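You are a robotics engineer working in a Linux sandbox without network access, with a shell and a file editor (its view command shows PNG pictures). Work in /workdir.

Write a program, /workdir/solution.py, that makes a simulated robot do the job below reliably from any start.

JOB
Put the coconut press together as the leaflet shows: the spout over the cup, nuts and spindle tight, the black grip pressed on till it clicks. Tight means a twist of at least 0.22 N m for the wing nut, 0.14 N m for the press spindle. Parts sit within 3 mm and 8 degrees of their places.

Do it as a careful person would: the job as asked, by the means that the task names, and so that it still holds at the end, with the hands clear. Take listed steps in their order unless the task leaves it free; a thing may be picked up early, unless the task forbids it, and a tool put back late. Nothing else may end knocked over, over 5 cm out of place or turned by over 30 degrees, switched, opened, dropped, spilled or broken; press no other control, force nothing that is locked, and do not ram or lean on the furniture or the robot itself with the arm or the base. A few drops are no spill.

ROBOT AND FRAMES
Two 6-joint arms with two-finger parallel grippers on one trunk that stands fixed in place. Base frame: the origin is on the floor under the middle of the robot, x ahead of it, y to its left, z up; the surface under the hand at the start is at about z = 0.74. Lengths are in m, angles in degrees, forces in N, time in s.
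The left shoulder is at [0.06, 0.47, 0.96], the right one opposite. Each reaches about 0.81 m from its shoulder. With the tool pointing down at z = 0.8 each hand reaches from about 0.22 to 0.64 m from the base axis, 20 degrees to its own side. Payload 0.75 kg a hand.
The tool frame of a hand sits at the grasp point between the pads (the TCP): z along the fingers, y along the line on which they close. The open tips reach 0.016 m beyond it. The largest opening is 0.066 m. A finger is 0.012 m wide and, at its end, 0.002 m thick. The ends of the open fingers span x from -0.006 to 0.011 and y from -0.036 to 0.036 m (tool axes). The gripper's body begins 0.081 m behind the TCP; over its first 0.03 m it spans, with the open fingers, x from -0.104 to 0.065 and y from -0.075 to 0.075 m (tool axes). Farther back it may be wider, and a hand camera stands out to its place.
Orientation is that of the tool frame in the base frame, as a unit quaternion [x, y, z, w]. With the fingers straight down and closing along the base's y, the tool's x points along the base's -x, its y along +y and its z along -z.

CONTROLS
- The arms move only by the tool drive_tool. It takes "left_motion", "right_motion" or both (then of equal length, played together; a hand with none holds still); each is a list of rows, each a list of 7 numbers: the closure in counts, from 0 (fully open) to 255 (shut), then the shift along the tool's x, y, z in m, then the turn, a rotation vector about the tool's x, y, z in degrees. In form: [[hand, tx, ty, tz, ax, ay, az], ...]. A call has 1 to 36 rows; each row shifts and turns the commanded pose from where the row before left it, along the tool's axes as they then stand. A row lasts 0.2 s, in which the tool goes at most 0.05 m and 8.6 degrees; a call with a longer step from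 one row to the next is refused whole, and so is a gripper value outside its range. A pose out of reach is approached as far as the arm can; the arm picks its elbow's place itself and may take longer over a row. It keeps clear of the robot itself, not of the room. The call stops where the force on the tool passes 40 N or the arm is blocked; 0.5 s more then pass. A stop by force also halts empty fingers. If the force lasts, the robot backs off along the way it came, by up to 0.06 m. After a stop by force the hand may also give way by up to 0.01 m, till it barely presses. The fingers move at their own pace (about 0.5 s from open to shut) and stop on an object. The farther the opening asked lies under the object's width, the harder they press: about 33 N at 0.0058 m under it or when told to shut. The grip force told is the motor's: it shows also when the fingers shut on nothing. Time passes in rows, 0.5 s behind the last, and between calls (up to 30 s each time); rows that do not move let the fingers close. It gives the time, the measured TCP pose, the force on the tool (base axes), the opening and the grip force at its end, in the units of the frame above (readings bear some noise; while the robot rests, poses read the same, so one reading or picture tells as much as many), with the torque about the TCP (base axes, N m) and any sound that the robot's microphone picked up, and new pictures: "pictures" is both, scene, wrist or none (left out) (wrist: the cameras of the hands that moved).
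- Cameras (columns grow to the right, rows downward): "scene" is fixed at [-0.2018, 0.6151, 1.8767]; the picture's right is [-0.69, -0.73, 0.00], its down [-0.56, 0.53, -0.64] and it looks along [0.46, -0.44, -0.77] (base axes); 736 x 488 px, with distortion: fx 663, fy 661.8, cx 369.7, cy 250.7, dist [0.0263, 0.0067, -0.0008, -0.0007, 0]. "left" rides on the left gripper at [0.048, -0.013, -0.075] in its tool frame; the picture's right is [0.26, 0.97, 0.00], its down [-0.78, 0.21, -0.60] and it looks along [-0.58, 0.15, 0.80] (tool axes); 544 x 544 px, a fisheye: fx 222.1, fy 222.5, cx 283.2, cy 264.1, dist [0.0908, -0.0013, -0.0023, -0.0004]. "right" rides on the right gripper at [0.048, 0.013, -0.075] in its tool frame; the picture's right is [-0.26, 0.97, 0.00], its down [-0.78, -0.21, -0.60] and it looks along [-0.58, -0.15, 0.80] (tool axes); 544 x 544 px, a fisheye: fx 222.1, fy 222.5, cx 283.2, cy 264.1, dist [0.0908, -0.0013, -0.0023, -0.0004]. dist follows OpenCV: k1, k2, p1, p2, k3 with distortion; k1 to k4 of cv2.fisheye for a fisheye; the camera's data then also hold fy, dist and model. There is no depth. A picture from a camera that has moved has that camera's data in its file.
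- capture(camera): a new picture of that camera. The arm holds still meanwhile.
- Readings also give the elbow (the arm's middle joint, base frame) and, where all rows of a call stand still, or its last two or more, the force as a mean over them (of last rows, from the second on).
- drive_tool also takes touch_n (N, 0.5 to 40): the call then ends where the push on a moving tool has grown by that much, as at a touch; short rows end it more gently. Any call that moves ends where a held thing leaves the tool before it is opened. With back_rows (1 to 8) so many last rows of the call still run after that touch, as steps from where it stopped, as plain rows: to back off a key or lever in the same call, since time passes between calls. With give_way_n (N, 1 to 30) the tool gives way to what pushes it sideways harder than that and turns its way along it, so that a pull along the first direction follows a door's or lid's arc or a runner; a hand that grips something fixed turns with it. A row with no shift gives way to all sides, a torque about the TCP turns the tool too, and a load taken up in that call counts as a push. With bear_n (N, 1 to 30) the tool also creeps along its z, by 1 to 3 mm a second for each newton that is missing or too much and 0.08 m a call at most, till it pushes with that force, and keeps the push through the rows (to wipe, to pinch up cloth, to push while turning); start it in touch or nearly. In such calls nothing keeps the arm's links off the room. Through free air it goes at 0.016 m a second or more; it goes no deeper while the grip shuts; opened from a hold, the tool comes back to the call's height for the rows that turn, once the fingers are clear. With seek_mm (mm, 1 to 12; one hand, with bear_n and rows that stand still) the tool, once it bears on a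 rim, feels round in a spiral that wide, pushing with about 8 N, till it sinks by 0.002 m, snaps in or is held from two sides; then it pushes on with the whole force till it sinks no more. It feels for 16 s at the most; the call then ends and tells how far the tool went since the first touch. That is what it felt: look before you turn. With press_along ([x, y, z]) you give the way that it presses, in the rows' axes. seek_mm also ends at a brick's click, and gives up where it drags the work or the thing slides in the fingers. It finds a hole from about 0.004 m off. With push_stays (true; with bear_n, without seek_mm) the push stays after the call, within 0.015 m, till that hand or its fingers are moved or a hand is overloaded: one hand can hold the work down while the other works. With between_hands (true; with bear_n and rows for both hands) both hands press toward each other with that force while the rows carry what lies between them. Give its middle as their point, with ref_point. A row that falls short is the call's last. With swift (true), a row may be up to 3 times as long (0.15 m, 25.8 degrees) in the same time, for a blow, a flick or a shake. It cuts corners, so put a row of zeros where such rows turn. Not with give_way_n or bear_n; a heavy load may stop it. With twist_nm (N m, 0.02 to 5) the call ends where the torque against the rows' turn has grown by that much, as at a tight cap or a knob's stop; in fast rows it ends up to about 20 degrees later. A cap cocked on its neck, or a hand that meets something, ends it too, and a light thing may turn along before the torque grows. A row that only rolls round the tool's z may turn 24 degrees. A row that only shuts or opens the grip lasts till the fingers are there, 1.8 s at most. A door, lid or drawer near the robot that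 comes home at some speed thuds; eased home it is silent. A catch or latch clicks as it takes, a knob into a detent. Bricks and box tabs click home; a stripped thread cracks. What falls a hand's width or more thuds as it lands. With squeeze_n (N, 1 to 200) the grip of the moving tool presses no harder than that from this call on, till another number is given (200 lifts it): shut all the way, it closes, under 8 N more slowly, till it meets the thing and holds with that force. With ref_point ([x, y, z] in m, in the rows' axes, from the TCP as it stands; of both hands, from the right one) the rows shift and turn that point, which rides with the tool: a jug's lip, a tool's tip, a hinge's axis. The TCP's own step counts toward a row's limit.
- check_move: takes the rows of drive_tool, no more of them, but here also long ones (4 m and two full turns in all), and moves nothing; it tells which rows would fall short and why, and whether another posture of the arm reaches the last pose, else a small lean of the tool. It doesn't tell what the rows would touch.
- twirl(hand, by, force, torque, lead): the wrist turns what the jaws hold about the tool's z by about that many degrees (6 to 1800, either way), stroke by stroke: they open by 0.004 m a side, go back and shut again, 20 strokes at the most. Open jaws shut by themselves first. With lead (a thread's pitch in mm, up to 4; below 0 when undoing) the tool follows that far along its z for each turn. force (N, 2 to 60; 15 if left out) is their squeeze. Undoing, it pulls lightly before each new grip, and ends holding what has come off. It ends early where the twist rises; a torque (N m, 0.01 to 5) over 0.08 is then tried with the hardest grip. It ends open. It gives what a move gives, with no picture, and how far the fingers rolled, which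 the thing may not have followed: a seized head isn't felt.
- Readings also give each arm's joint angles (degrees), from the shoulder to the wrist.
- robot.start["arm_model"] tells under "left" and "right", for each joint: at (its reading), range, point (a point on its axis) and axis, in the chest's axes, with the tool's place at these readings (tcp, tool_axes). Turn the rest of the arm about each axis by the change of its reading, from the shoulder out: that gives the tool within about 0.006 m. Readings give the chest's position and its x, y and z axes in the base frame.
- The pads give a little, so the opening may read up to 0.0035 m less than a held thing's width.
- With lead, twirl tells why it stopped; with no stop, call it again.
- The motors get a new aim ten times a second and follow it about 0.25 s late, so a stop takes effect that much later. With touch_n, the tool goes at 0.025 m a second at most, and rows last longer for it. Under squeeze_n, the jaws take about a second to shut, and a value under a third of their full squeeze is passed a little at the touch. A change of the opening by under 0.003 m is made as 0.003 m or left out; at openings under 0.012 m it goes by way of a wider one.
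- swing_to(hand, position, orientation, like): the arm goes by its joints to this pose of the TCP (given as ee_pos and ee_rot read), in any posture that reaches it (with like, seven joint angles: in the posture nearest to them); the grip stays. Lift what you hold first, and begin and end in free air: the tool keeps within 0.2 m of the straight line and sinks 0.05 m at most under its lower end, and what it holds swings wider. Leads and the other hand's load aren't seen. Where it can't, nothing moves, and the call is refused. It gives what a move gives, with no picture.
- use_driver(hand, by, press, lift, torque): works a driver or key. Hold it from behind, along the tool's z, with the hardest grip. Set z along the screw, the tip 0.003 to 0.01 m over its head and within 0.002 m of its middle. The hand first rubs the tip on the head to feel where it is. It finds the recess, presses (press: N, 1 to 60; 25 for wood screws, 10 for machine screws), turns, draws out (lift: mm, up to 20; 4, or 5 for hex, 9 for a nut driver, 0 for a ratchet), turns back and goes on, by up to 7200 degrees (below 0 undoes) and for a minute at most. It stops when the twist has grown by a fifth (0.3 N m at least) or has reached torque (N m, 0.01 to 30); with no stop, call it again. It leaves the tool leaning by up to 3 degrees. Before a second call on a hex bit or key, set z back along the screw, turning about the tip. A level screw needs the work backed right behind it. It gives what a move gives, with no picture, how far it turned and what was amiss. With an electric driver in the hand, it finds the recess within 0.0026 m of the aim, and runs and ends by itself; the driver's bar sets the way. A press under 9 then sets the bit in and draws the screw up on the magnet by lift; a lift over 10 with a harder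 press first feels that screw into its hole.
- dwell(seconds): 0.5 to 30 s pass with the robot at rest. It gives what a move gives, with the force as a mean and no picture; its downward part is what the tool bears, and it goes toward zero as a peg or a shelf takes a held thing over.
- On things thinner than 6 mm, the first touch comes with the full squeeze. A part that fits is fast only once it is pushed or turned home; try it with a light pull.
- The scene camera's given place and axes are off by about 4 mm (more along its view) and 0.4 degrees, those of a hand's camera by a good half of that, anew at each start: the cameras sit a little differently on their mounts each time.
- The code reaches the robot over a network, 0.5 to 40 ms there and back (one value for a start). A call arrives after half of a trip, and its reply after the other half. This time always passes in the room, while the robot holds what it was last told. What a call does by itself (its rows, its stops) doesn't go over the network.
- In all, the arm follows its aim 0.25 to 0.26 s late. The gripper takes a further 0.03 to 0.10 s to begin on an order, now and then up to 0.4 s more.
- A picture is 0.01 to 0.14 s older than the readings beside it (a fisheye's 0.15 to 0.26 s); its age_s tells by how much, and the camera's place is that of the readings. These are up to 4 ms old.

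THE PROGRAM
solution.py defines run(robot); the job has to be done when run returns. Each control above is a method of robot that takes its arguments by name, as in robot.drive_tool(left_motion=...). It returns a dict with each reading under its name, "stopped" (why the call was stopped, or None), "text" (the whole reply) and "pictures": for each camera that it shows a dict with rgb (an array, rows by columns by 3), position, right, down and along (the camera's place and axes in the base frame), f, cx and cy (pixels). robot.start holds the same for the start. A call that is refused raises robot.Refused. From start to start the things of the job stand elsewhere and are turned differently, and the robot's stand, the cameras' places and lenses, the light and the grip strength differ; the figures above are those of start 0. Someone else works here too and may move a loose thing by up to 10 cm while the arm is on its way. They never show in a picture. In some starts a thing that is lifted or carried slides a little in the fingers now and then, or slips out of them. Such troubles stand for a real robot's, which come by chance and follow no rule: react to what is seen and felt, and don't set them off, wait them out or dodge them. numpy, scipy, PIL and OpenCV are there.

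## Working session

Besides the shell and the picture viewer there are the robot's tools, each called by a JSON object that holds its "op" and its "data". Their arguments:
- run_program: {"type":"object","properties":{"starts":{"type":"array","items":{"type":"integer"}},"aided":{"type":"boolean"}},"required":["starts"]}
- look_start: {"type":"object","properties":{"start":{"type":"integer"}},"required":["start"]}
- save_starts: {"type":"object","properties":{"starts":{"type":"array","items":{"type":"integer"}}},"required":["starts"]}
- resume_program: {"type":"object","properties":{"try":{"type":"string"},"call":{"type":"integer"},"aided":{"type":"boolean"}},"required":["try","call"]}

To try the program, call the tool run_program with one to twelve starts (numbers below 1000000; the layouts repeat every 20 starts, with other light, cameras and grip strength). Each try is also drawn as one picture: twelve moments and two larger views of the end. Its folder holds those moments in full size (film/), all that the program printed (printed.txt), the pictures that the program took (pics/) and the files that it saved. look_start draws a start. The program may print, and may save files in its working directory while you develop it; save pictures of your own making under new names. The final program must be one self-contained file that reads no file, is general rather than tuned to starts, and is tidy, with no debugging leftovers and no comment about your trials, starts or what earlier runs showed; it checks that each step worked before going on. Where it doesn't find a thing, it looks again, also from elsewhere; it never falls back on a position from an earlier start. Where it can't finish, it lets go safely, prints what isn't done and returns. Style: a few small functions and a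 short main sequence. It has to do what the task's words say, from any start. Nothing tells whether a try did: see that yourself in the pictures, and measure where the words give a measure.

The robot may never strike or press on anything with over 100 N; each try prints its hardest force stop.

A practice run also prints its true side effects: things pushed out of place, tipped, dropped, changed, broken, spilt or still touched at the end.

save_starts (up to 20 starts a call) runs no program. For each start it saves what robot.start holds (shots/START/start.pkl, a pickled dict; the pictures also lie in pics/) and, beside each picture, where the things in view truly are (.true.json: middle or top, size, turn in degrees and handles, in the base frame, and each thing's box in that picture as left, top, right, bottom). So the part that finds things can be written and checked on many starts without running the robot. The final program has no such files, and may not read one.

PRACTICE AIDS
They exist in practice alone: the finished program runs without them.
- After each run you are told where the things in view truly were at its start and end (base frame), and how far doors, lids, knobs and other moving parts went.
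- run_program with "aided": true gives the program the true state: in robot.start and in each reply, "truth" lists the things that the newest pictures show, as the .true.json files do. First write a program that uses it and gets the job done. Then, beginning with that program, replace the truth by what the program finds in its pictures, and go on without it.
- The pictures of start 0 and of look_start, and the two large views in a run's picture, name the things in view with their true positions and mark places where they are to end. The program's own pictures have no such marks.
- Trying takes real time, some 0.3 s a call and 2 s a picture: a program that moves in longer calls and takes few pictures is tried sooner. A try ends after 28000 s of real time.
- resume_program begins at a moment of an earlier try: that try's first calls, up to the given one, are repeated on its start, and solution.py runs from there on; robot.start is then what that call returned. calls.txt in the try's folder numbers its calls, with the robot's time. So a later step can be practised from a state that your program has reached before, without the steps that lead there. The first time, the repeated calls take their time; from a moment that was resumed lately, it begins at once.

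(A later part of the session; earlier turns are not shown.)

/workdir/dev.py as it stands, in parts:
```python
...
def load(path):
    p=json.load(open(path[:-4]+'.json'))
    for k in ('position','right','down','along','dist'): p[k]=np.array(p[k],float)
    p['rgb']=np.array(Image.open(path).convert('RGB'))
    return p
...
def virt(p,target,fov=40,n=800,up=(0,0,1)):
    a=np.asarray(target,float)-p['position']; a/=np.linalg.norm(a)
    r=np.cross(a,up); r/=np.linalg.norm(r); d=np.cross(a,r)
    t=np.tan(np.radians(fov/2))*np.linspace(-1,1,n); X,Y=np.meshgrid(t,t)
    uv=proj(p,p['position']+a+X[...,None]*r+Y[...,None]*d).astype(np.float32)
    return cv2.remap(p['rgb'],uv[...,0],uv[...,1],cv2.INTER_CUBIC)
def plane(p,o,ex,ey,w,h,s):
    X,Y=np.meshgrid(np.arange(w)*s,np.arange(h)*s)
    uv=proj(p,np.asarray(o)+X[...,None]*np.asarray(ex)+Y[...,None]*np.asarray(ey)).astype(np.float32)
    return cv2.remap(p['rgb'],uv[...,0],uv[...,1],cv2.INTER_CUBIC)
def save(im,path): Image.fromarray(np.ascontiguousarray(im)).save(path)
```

```bash
cd /workdir; ls runs/002_start0 runs/002_start0/pics | tr '\n' ' '; cat runs/002_start0/printed.txt | head -60; cat runs/002_start0/calls.txt | cut -c1-200 | head -40
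```

```text
runs/002_start0: calls.txt film film.png log.pkl pics printed.txt solution.py  runs/002_start0/pics: 000_left.json 000_left.png 000_right.json 000_right.png 000_scene.json 000_scene.png 002_left.json 002_left.png 003_right.json 003_right.png 005_left.json 005_left.png 006_left.json 006_left.png 007_left.json 007_left.png 009_left.json 009_left.png 010_left.json 010_left.png 011_left.json 011_left.png 013_left.json 013_left.png 014_left.json 014_left.png 018_left.json 018_left.png 020_right.json 020_right.png 022_right.json 022_right.png 023_right.json 023_right.png 024_right.json 024_right.png 026_right.json 026_right.png 027_right.json 027_right.png 028_right.json 028_right.png 029_right.json 029_right.png 031_right.json 031_right.png 033_right.json 033_right.png 035_right.json 035_right.png 036_right.json 036_right.png 037_right.json 037_right.png 040_right.json 040_right.png 041_right.json 041_right.png 042_right.json 042_right.png 043_right.json 043_right.png 045_right.json 045_right.png left cmd [0.347 0.062 1.049] err mm [-0.2 -0.2  0.7] deg [-0.11 -0.11  0.23] None [-2.4, 3.9, -2.6] [54.9, 30.9, 0.0, 47.1, 0.0, 101.9, 55.1]
left cmd [0.42 0.3  1.  ] err mm [ 0.1  0.6 -3.3] deg [-0.11  0.92  0.34] None [2.8, -1.5, 0.4] [25.0, 8.8, 0.0, 90.9, 0.5, 81.0, 25.2]
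time: 4.3
left_ee_pos: [0.4201, 0.3006, 0.9967]
left_ee_rot: [-0.003, 1.0, -0.001, -0.008]
left_ft_force: [2.8, -1.5, 0.4]
left_mean force: [3.4, -1.26, 0.41]
left_wrist_torque: [0.04, 0.06, -0.02]
left_finger_gap: 0.0659
left_finger_force: 0.1
left_joint angles: [25.0, 8.8, 0.0, 90.9, 0.5, 81.0, 25.2]
left_elbow: [0.155, 0.4259, 1.2471]
right_ee_pos: [0.3661, -0.2, 1.0111]
right_ee_rot: [-0.002, 1.0, -0.005, -0.005]
right_ft_force: [0.8, 0.5, -0.3]
right_mean force: [-0.01, -0.02, -0.11]
right_wrist_torque: [0.01, 0.0, 0.02]
right_finger_gap: 0.0659
right_finger_force: 0.1
right_joint angles: [41.4, 10.4, 0.0, 86.0, 0.0, 84.5, 41.2]
right_elbow: [0.145, -0.395, 1.244]
left joints allow a turn about the tool's z of: [200.0, -150.0]
chest position: [0.0002, 0.0001, 0.96]
chest axes: [[1.0, 0.0, 0.0], [0.0, 1.0, 0.0], [0.0, 0.0, 1.0]]
dict_keys(['stopped', 'text', 'time', 'left_ee_pos', 'left_ee_rot', 'left_ft_force', 'left_mean force', 'left_wrist_torque', 'left_finger_gap', 'left_finger_force', 'left_joint angles', 'left_elbow', 'right_ee_pos', 'right_ee_rot', 'right_ft_force', 'right_mean force', 'right_wrist_torque', 'right_finger_gap', 'right_finger_force', 'right_joint angles', 'right_elbow', "left joints allow a turn about the tool's z of", 'chest position', 'chest axes', 'truth', 'pictures'])
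right cmd [ 0.42 -0.32  1.  ] err mm [ 0.1  0.8 -3.6] deg [ 0.    0.8  -0.11] None [2.4, 0.6, 0.8] [22.6, 7.4, 0.0, 92.9, 0.3, 80.5, 22.5]
left cmd [0.42 0.3  0.9 ] err mm [0.1 0.4 7. ] deg [-0.69 -0.34  0.34] None [-0.4, 0.3, 1.9] [24.9, 13.2, 0.0, 102.8, 0.5, 63.4, 25.0]
left cmd [0.38 0.25 0.83] err mm [ 0.9 -2.   4.2] deg [-0.57 -0.46  0.11] None [1.2, -0.5, 0.9] [34.5, 19.3, 0.0, 109.9, 0.4, 50.2, 34.2]
left cmd [0.385 0.365 0.82 ] err mm [-1.5 -2.3 -2.7] deg [-0.34  0.69  0.11] None [3.8, -1.2, -1.0] [17.9, 15.2, 0.0, 121.2, 0.9, 44.3, 17.3]
left cmd [0.55 0.37 0.83] err mm [-2.9 -3.1  1.5] deg [-0.92  0.34  0.34] None [-3.8, 1.2, -0.4] [11.6, 37.2, 0.0, 78.9, 1.0, 64.0, 11.4]
left cmd [0.55 0.37 0.86] err mm [ -5.2  -2.7 -12.9] deg [-0.57  1.83  0.23] None [0.2, 0.8, -1.5] [11.6, 36.4, 0.0, 77.0, 1.0, 68.3, 11.4]
left cmd [0.57 0.25 0.86] err mm [-1.5 -2.   1.1] deg [-0.69  0.34  0.  ] None [-4.6, 1.6, 0.1] [23.3, 47.3, 0.0, 53.9, 0.8, 78.8, 23.1]
left cmd [0.47 0.25 0.86] err mm [-0.3 -1.  -5.9] deg [-0.11  1.15  0.11] None [3.6, -1.3, -0.7] [28.1, 30.1, 0.0, 86.9, 0.7, 64.1, 27.8]
left cmd [0.47 0.25 0.82] err mm [ 2.4 -2.2  5.9] deg [-0.69 -0.23  0.23] None [0.0, -0.2, 1.0] [28.1, 32.3, 0.0, 89.1, 0.7, 58.2, 27.9]
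left cmd [0.42 0.3  0.9 ] err mm [ 0.4 -3.  -4.3] deg [-0.34  0.46  0.34] None [3.5, -1.0, -1.1] [25.3, 15.0, 0.0, 102.7, 0.7, 62.7, 25.2]
left cmd [0.3  0.36 0.9 ] err mm [ 0.4 -4.2  0.5] deg [-0.46  0.34  0.23] None [2.8, -0.5, 0.1] [24.9, -8.2, 0.0, 131.6, 0.7, 56.7, 24.7]
left cmd [0.34 0.36 0.82] err mm [ 3.  -4.3  2.9] deg [-0.85 -0.62  0.2 ] None [0.1, 0.5, 1.1] [27.7, 2.2, 0.0, 143.4, -29.7, 18.0, 55.0]
left cmd [0.34 0.36 0.95] err mm [-4.  -1.2 -4.6] deg [-0.46  0.57  0.11] None [0.1, 0.0, -2.0] [21.5, -6.7, 0.0, 120.2, 0.7, 66.9, 21.2]
right cmd [ 0.42 -0.32  0.9 ] err mm [0.2 1.  5.9] deg [ 0.57 -0.46 -0.11] None [-0.1, -0.2, 1.2] [22.6, 12.0, 0.0, 104.8, 0.4, 62.6, 22.4]
right cmd [ 0.36 -0.28  0.8 ] err mm [2.7 1.5 4.7] deg [ 0.69 -0.46 -0.11] None [0.9, 0.2, 2.0] [32.1, 18.7, 0.0, 118.7, 0.6, 42.0, 31.8]
right cmd [ 0.43 -0.26  0.8 ] err mm [-2.   0.6  1. ] deg [ 0.46 -0.11  0.  ] None [-2.4, -1.4, 0.2] [29.6, 28.3, 0.0, 102.2, 0.5, 49.1, 29.3]
right cmd [ 0.5  -0.26  0.82] err mm [-2.   0.5  1.1] deg [ 0.34  0.   -0.11] None [-3.8, -0.9, -0.2] [25.5, 35.8, 0.0, 83.6, 0.4, 60.4, 25.3]
right cmd [ 0.57 -0.31  0.81] err mm [-2.4 -0.3  1. ] deg [ 0.34  0.11 -0.23] None [-3.6, -1.3, 0.7] [17.3, 45.5, 0.0, 67.4, 0.5, 67.1, 17.3]
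right cmd [ 0.57 -0.31  0.85] err mm [ -5.2  -1.2 -15.5] deg [-0.11  1.72 -0.11] None [0.6, 0.9, -1.5] [17.3, 44.2, 0.0, 65.1, 0.5, 72.4, 17.2]
right cmd [ 0.51 -0.38  0.84] err mm [-3.5  1.4 -9. ] deg [ 0.34  1.15 -0.11] None [4.8, 1.5, -1.4] [11.3, 30.7, 0.0, 90.9, 0.6, 59.6, 11.0]
right cmd [ 0.41 -0.39  0.84] err mm [-0.7  0.2 -1.5] deg [0.34 0.8  0.  ] None [2.8, 0.6, -0.8] [12.7, 14.8, 0.0, 116.1, 0.7, 49.8, 12.2]
right cmd [ 0.41 -0.39  0.8 ] err mm [1.7 1.8 5.8] deg [ 0.57 -0.46  0.  ] None [0.5, -0.1, 1.4] [12.8, 19.0, 0.0, 117.8, 0.8, 42.7, 12.2]
right cmd [ 0.42 -0.32  1.03] err mm [-0.6 -0.7 -6.1] deg [0.23 1.03 0.  ] None [0.1, -0.3, -0.4] [22.3, 6.5, 0.0, 88.8, 0.6, 85.6, 22.2]
right cmd [ 0.4  -0.04  1.03] err mm [ 0.4 -7.9  3.4] deg [ 0.34 -0.46  0.23] None [-0.8, -1.0, -0.8] [51.1, 49.7, 0.0, 15.7, 0.0, 114.0, 50.9]
right cmd [ 0.45 -0.04  0.99] err mm [-41.6  -9.9  36.6] deg [ 0.34 -0.34 -0.11] None [-0.7, -0.5, 0.5] [50.3, 51.9, 0.0, 12.9, 0.0, 114.8, 50.4]
right cmd [ 0.45 -0.04  0.99] err mm [-40.8  -9.6  33.2] deg [ 0.19 -0.17 -0.23] None [-1.4, -2.1, -0.7] [50.3, 50.7, 0.0, 16.0, -0.1, 113.1, 5.4]
right cmd [ 0.45 -0.04  0.99] err mm [-40.4  -9.7  30.7] deg [-0.   -0.16 -0.16] None [-1.7, -1.8, 0.3] [50.3, 51.2, 0.0, 15.5, -0.1, 113.3, -39.6]
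right cmd [ 0.45 -0.04  1.03] err mm [-41.5 -11.8 -14.2] deg [-0.5   1.37 78.87] None [-0.6, 0.0, 0.3] [50.3, 53.0, 0.0, 12.8, -0.3, 115.5, -28.8]
right cmd [0.66 0.02 1.  ] err mm [-248.9  -67.4   12.2] deg [-13.86  17.23  77.86] None [1.2, 1.0, -1.1] [50.3, 54.1, 0.0, 11.3, 0.0, 115.0, -28.5]
right cmd [ 0.66 -0.1   1.  ] err mm [-249.1   52.6   10.8] deg [-13.86  17.48  77.87] None [0.4, 0.6, -1.1] [50.3, 54.2, 0.0, 11.6, 0.0, 115.0, -28.5]
right cmd [ 0.66 -0.22  1.  ] err mm [-248.8  172.9   10.7] deg [-13.87  17.35  77.95] None [1.1, 1.1, -1.7] [50.3, 54.3, 0.0, 11.3, 0.0, 115.0, -28.5]
right cmd [ 0.66 -0.22  0.9 ] err mm [-253.5  148.2   55.1] deg [-11.71  12.19  76.29] None [4.6, 7.4, 19.8] [47.7, 29.6, 0.0, 68.0, 3.5, 73.7, -30.2]
right cmd [ 0.64 -0.1   0.9 ] err mm [-355.    23.3   27.9] deg [-13.95  16.94  77.9 ] None [2.5, 3.5, 0.0] [59.6, 19.0, 0.0, 90.0, 1.6, 66.6, -19.9]
right cmd [ 0.64 -0.1   1.05] err mm [-346.5   70.9   27.7] deg [-13.57  15.83  77.91] None [-2.7, -4.1, -2.1] [61.6, 27.0, 0.0, 48.3, 1.3, 99.1, -16.9]
right cmd [ 0.42 -0.32  1.05] err mm [ -0.6 123.4  75. ] deg [-7.7   7.08 78.4 ] None [-4.5, -4.3, -5.8] [40.3, 31.5, 0.0, 31.3, -8.4, 123.7, -42.6]
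1 1.6 s drive_tool
2 4.3 s drive_tool
3 6.2 s drive_tool
4 8.0 s drive_tool
5 9.7 s drive_tool
6 11.5 s drive_tool
7 13.6 s drive_tool
8 15.0 s drive_tool
9 16.9 s drive_tool
10 18.7 s drive_tool
11 20.0 s drive_tool
12 21.8 s drive_tool
13 23.7 s drive_tool
14 25.2 s drive_tool
15 27.2 s drive_tool
16 28.9 s drive_tool
17 30.9 s drive_tool
18 32.4 s drive_tool
19 33.9 s drive_tool
20 35.5 s drive_tool
21 36.8 s drive_tool
22 38.6 s drive_tool
23 40.3 s drive_tool
24 41.7 s drive_tool
25 44.4 s drive_tool
26 47.0 s drive_tool
27 47.8 s drive_tool
28 49.9 s drive_tool
29 52.1 s drive_tool
30 53.0 s drive_tool
31 53.7 s drive_tool
32 54.5 s drive_tool
33 55.2 s drive_tool
34 57.1 s drive_tool
35 59.1 s drive_tool
36 61.2 s drive_tool
37 63.3 s drive_tool
```

View /workdir/runs/002_start0/film.png

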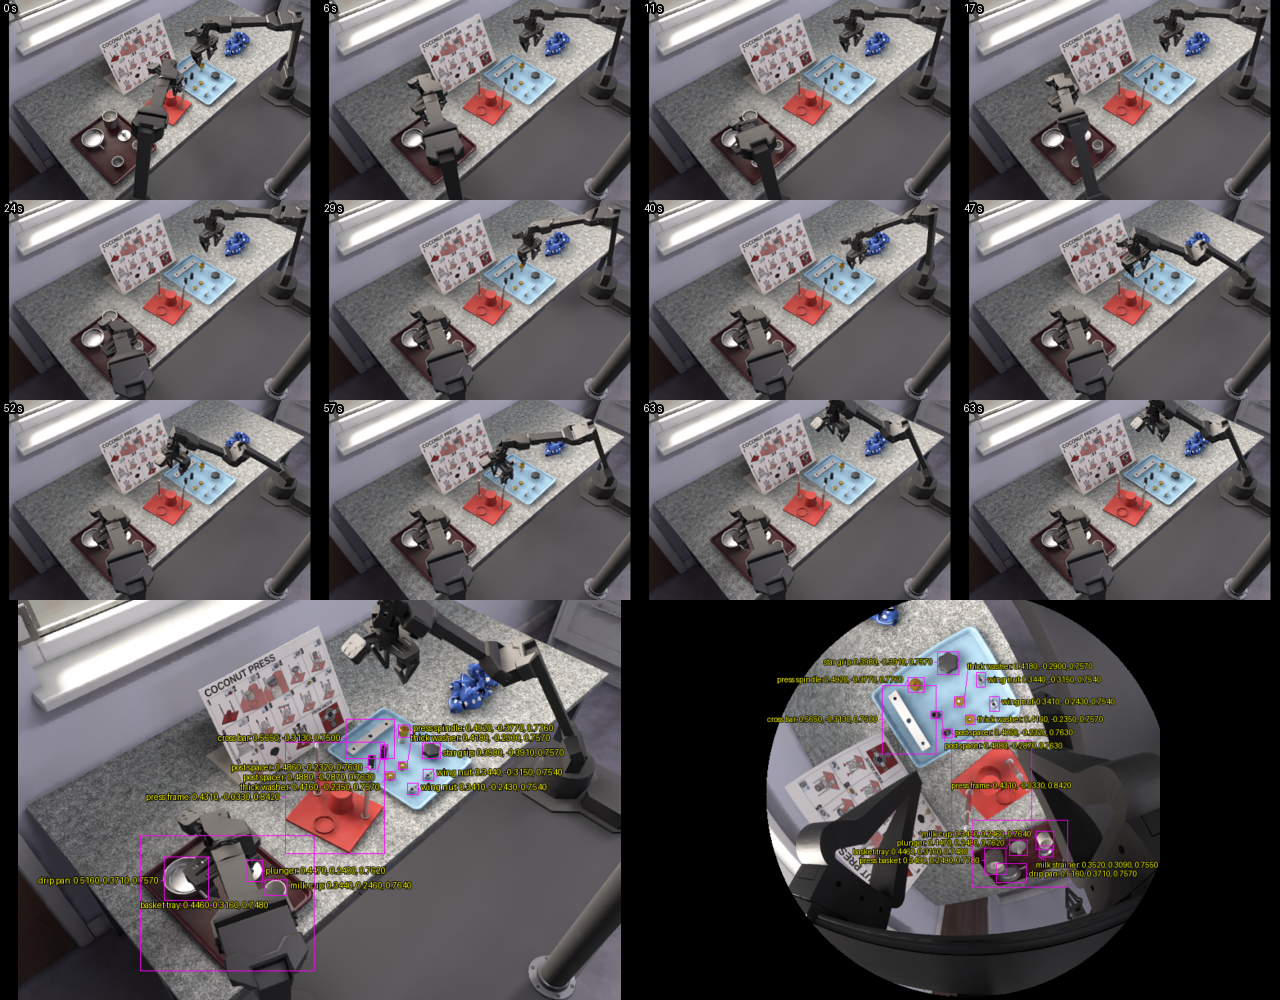

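```bash
cd /workdir; cat >> dev.py <<'EOF'
def sheet(ims,cols,path):
    h=max(i.shape[0] for i in ims);w=max(i.shape[1] for i in ims)
    rows=(len(ims)+cols-1)//cols; S=np.zeros((rows*h,cols*w,3),np.uint8)
    for k,i in enumerate(ims):
        if i.ndim==2: i=np.dstack([i]*3)
        S[k//cols*h:k//cols*h+i.shape[0],k%cols*w:k%cols*w+i.shape[1]]=i
    save(S,path)
def label(im,t):
    im=np.ascontiguousarray(im).copy(); cv2.putText(im,str(t),(4,16),0,0.55,(0,0,0),3); cv2.putText(im,str(t),(4,16),0,0.55,(255,255,0),1); return im
EOF
python3 -c "
from dev import *
d='runs/002_start0/pics/'
sheet([label(load(d+f'{i:03d}_left.png')['rgb'],i) for i in [2,5,6,7,9,10,11,14,18]],3,'tmp/a.png')
sheet([label(load(d+f'{i:03d}_right.png')['rgb'],i) for i in [20,22,23,24,26,28,31,33,36]],3,'tmp/b.png')
"
```

```text
(no output)
```

View /workdir/tmp/a.png

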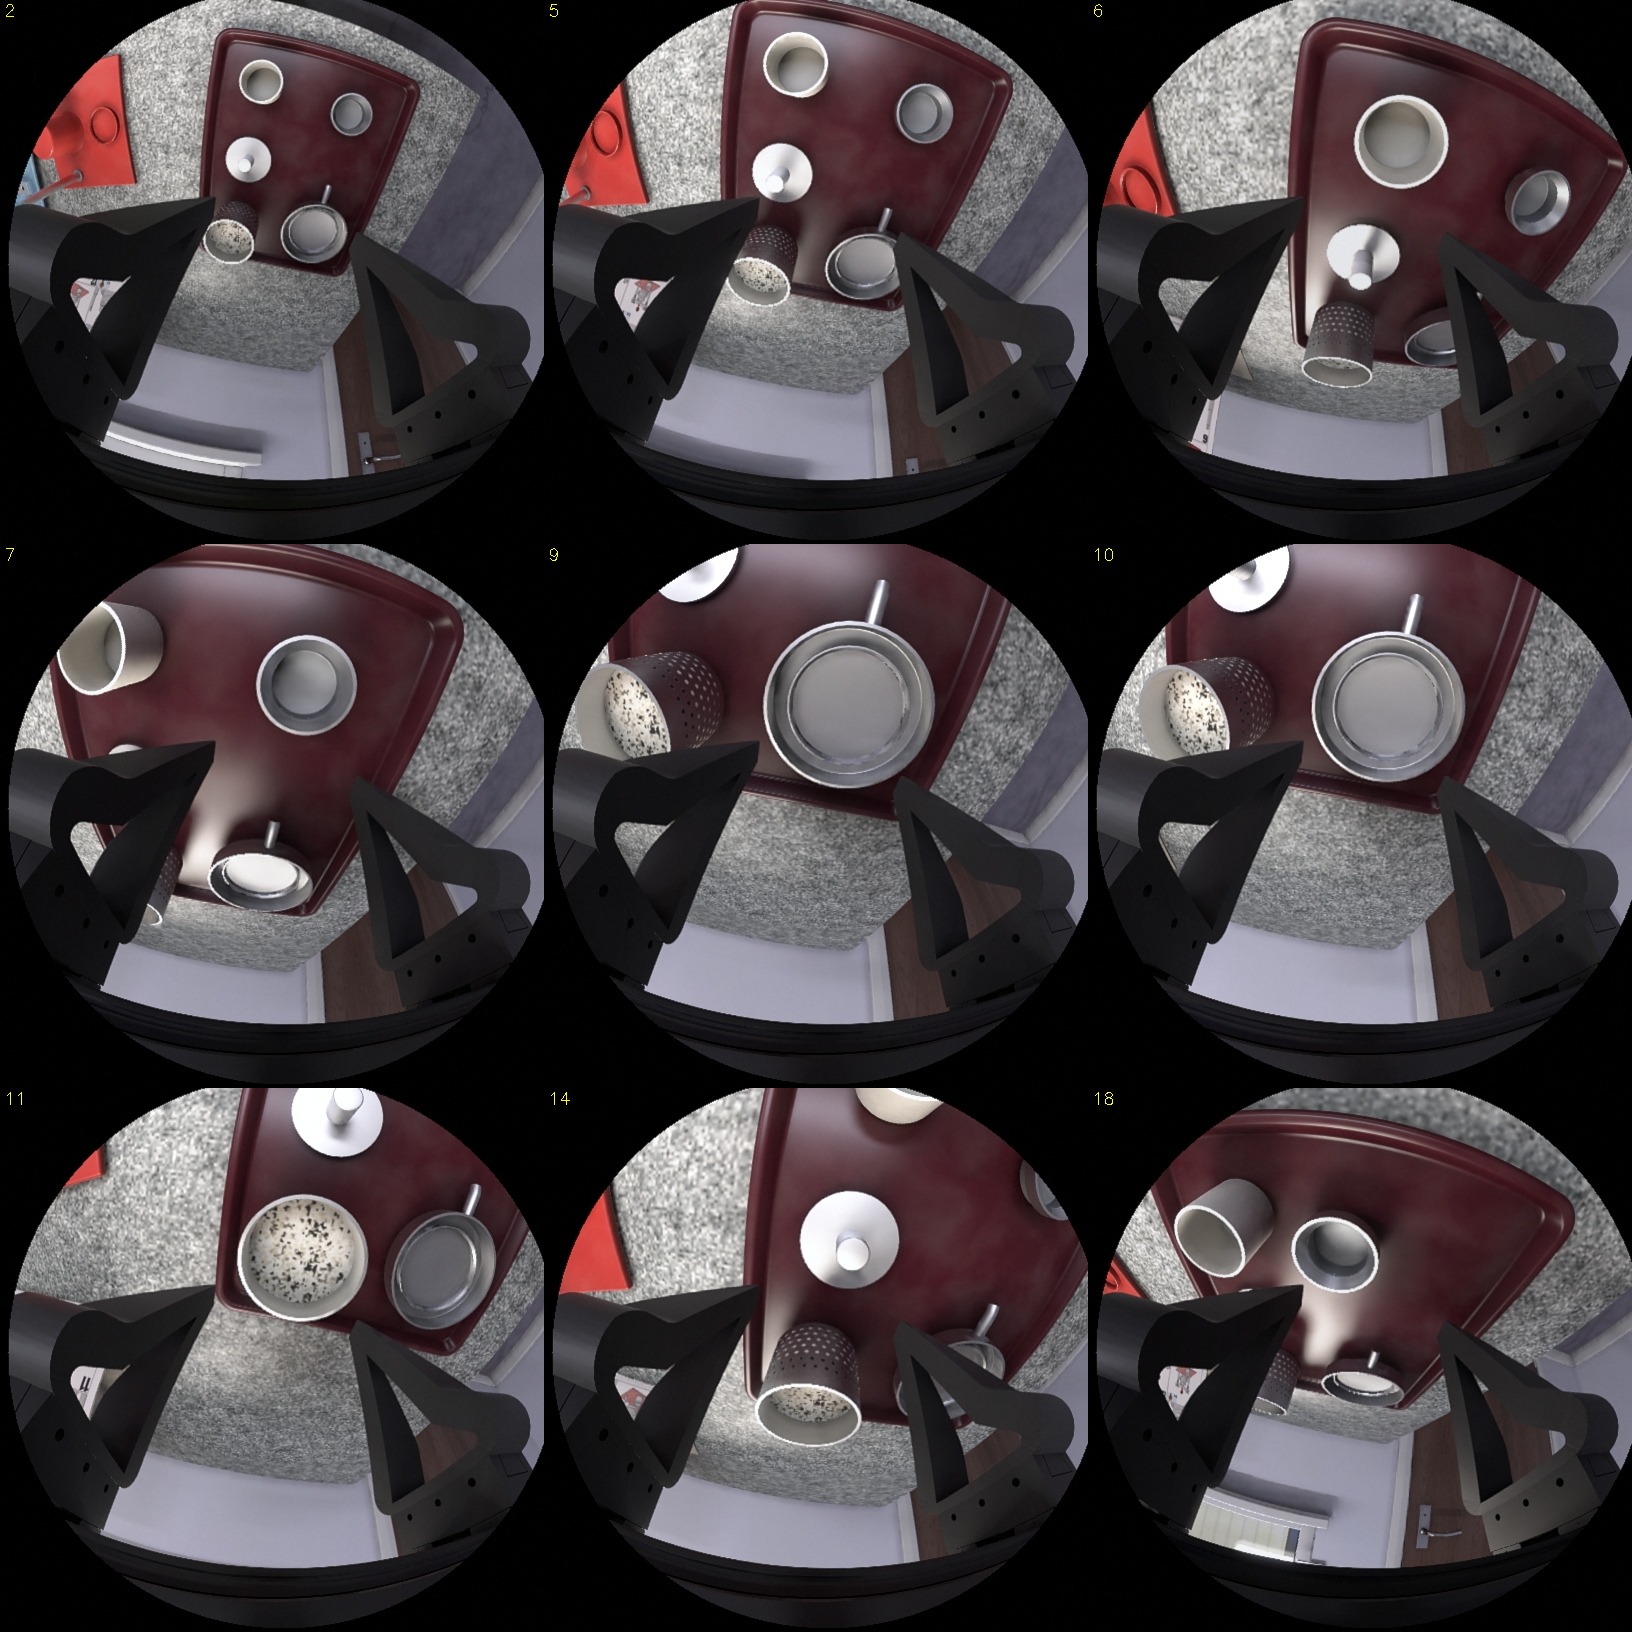

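View /workdir/tmp/b.png

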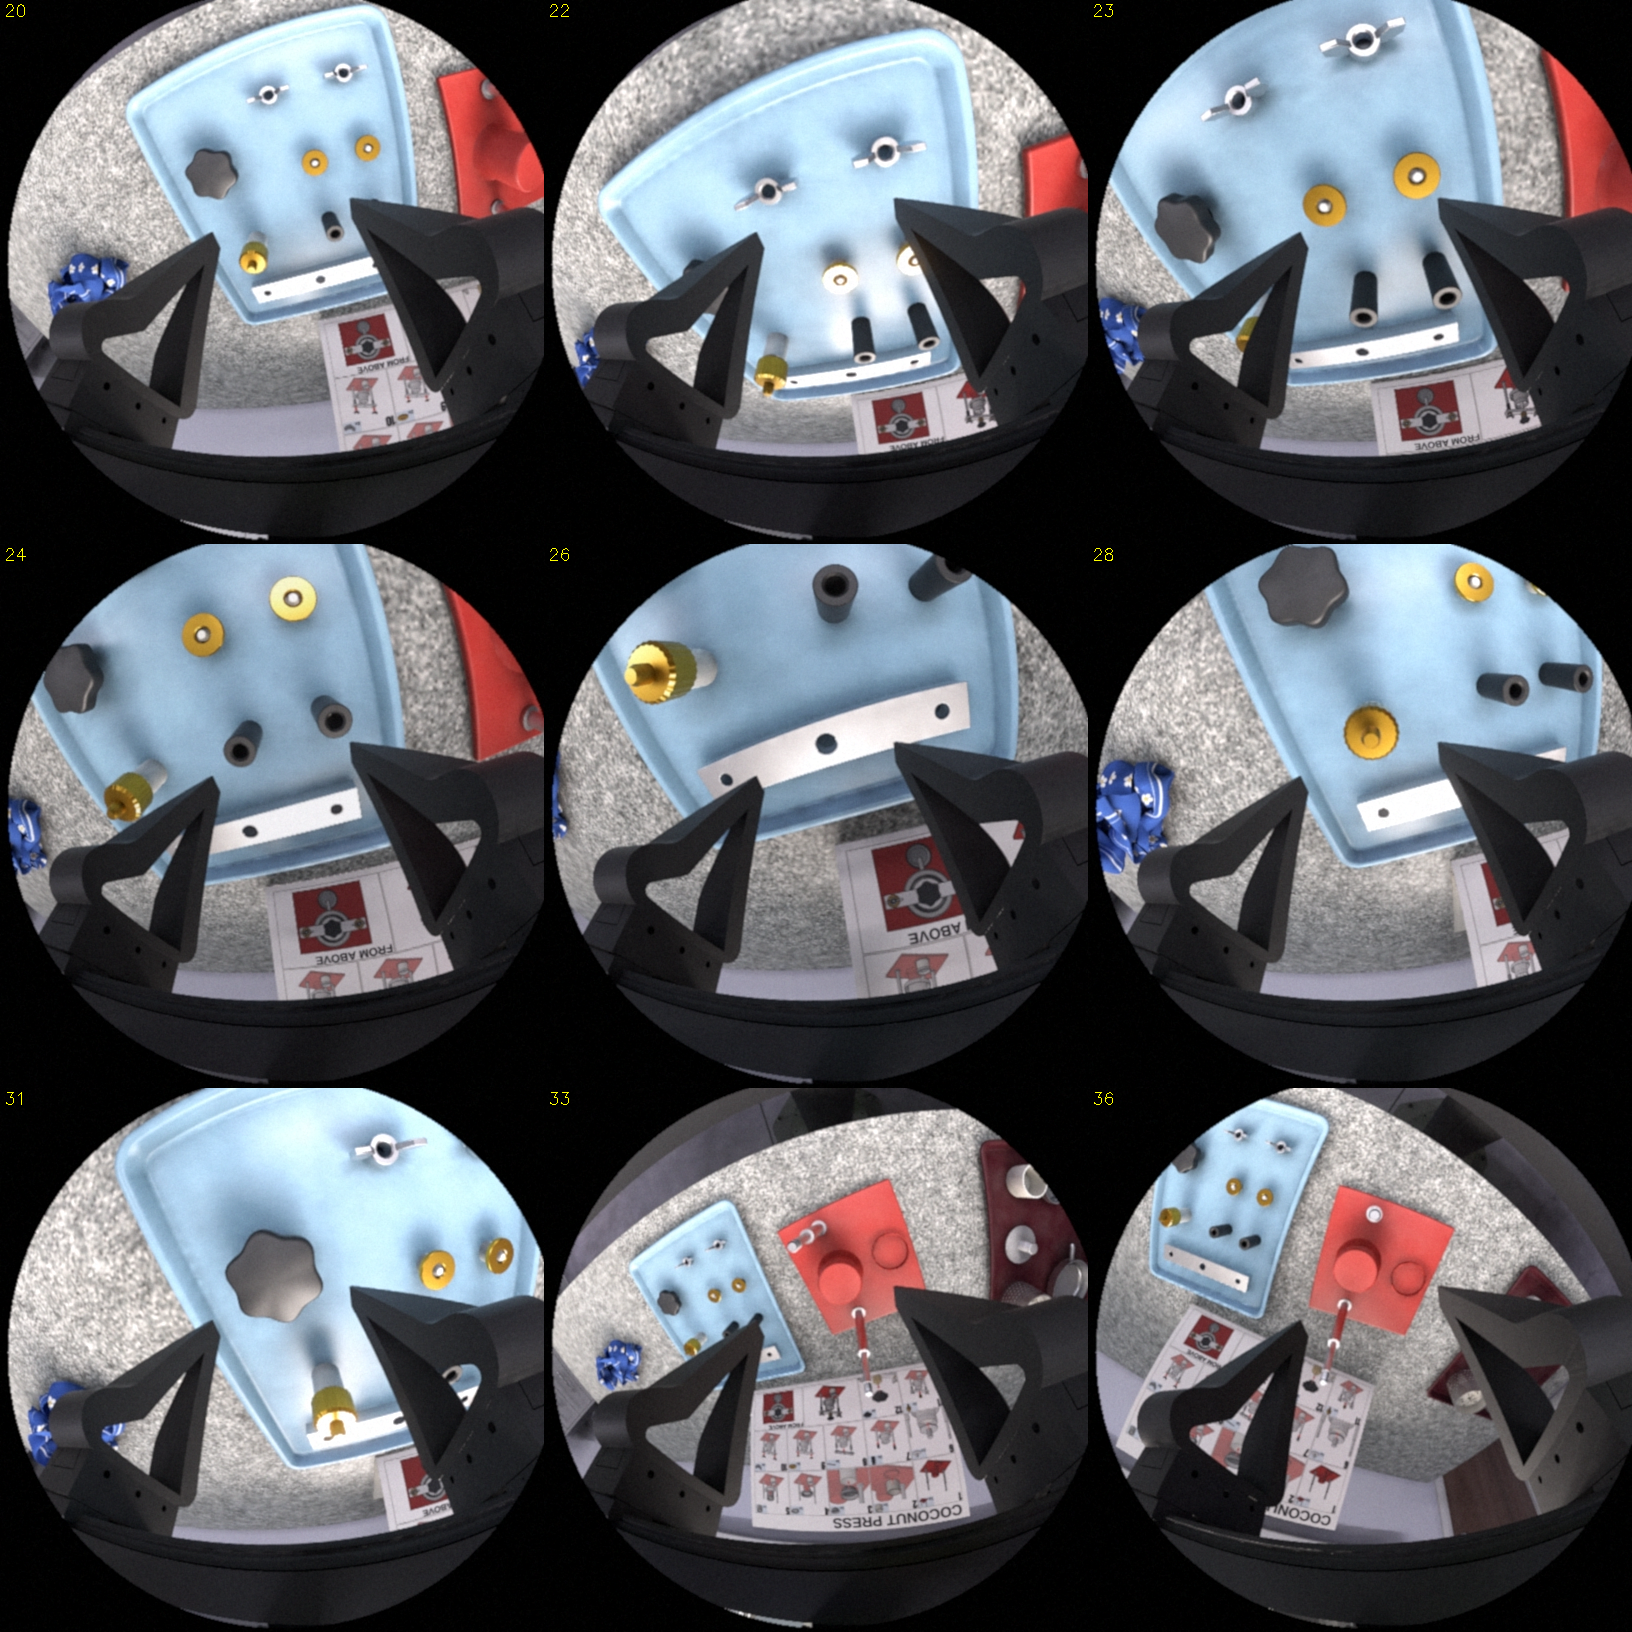

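```bash
cd /workdir; python3 -c "
from dev import *
import json
for i in range(20):
    T={}
    for c in ['scene','left','right']:
        for x in json.load(open(f'shots/{i}/pics/000_{c}.true.json'))['things']: T.setdefault(x['name'],x)
    f=np.array(T['press frame']['centre'][:2])
    def tray(name,off):
        a=np.radians(T[name]['yaw']);R=np.array([[np.cos(a),-np.sin(a)],[np.sin(a),np.cos(a)]]);return np.array(T[name]['centre'][:2])-R@off,T[name]['yaw']
    b=tray('milk cup',[0.0645,-0.1055]);t=tray('cross bar',[0,0.11])
    print(i,f,T['press frame']['yaw'],'dL %.3f dR %.3f'%(np.hypot(*(f-[0.06,0.47])),np.hypot(*(f-[0.06,-0.47]))),b[0].round(3),b[1],t[0].round(3),t[1],'gap %.3f..%.3f'%(t[0][1]+0.135,b[0][1]-0.135))
ims=[]
for i in [0,1,2,3,5,9,13,15,16,18]:
    p=load(f'shots/{i}/pics/000_scene.png')
    im=plane(p,[0.9,0.6,0.74],[0,-1,0],[-1,0,0],400,270,0.003)
    for x in [0.2,0.25,0.3]: cv2.line(im,(0,int((0.9-x)/0.003)),(400,int((0.9-x)/0.003)),(255,255,0))
    ims.append(label(im,i))
sheet(ims,4,'tmp/a.png')
d='runs/002_start0/pics/'
sheet([virt(load(d+f'{i:03d}_right.png'),t,fov,700,up) for i,t,fov,up in [(33,[0.44,-0.037,0.80],75,(1,0,0)),(36,[0.44,-0.037,0.8],75,(1,0,0)),(37,[0.44,-0.037,0.8],75,(1,0,0)),(45,[0.44,-0.037,0.85],75,(1,0,0))]],2,'tmp/b.png')
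"
```

```text
0 [ 0.437 -0.037] -169.0 dL 0.632 dR 0.574 [0.446 0.316] -87.0 [ 0.455 -0.319] -87.0 gap -0.184..0.181
1 [ 0.381 -0.081] 153.0 dL 0.638 dR 0.504 [0.423 0.25 ] -91.0 [ 0.41 -0.38] -90.0 gap -0.245..0.115
2 [ 0.495 -0.08 ] -21.0 dL 0.701 dR 0.584 [0.456 0.269] -89.0 [ 0.455 -0.358] -89.0 gap -0.223..0.134
3 [0.46  0.016] -172.0 dL 0.605 dR 0.629 [0.454 0.318] -95.0 [ 0.467 -0.264] -89.0 gap -0.129..0.183
4 [ 0.506 -0.003] -165.0 dL 0.650 dR 0.646 [0.445 0.337] -94.0 [ 0.474 -0.272] -89.0 gap -0.137..0.202
5 [ 0.512 -0.136] 60.0 dL 0.756 dR 0.562 [0.424 0.186] -90.0 [ 0.466 -0.451] -84.0 gap -0.316..0.051
6 [ 0.441 -0.081] 140.0 dL 0.670 dR 0.545 [0.455 0.223] -84.0 [ 0.454 -0.37 ] -89.0 gap -0.235..0.088
7 [ 0.459 -0.091] -6.0 dL 0.688 dR 0.550 [0.429 0.263] -94.0 [ 0.462 -0.387] -85.0 gap -0.252..0.128
8 [ 0.475 -0.111] -17.0 dL 0.714 dR 0.549 [0.454 0.189] -82.0 [ 0.468 -0.386] -91.0 gap -0.251..0.054
9 [0.527 0.025] -103.0 dL 0.645 dR 0.681 [0.435 0.303] -93.0 [ 0.466 -0.262] -85.0 gap -0.127..0.168
10 [0.452 0.031] 159.0 dL 0.589 dR 0.636 [0.456 0.365] -101.0 [ 0.46  -0.308] -89.0 gap -0.173..0.230
11 [ 0.493 -0.069] 110.0 dL 0.691 dR 0.590 [0.438 0.265] -86.0 [ 0.465 -0.372] -91.0 gap -0.237..0.130
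12 [ 0.436 -0.092] 14.0 dL 0.676 dR 0.533 [0.439 0.245] -85.0 [ 0.467 -0.397] -90.0 gap -0.262..0.110
13 [ 0.499 -0.081] 62.0 dL 0.705 dR 0.587 [0.446 0.261] -83.0 [ 0.458 -0.403] -88.0 gap -0.268..0.126
14 [ 0.463 -0.008] 163.0 dL 0.625 dR 0.613 [0.426 0.281] -92.0 [ 0.466 -0.294] -92.0 gap -0.159..0.146
15 [ 0.489 -0.09 ] 21.0 dL 0.705 dR 0.573 [0.454 0.26 ] -94.0 [ 0.456 -0.377] -94.0 gap -0.242..0.125
16 [0.426 0.015] 48.0 dL 0.584 dR 0.608 [0.423 0.342] -88.0 [ 0.46 -0.28] -90.0 gap -0.145..0.207
17 [0.5   0.028] -169.0 dL 0.624 dR 0.665 [0.432 0.319] -89.0 [ 0.457 -0.292] -96.0 gap -0.157..0.184
18 [ 0.372 -0.032] 54.0 dL 0.591 dR 0.538 [0.403 0.304] -90.0 [ 0.403 -0.365] -90.0 gap -0.230..0.168
19 [ 0.498 -0.072] -28.0 dL 0.697 dR 0.592 [0.439 0.219] -93.0 [ 0.468 -0.366] -91.0 gap -0.231..0.084
```

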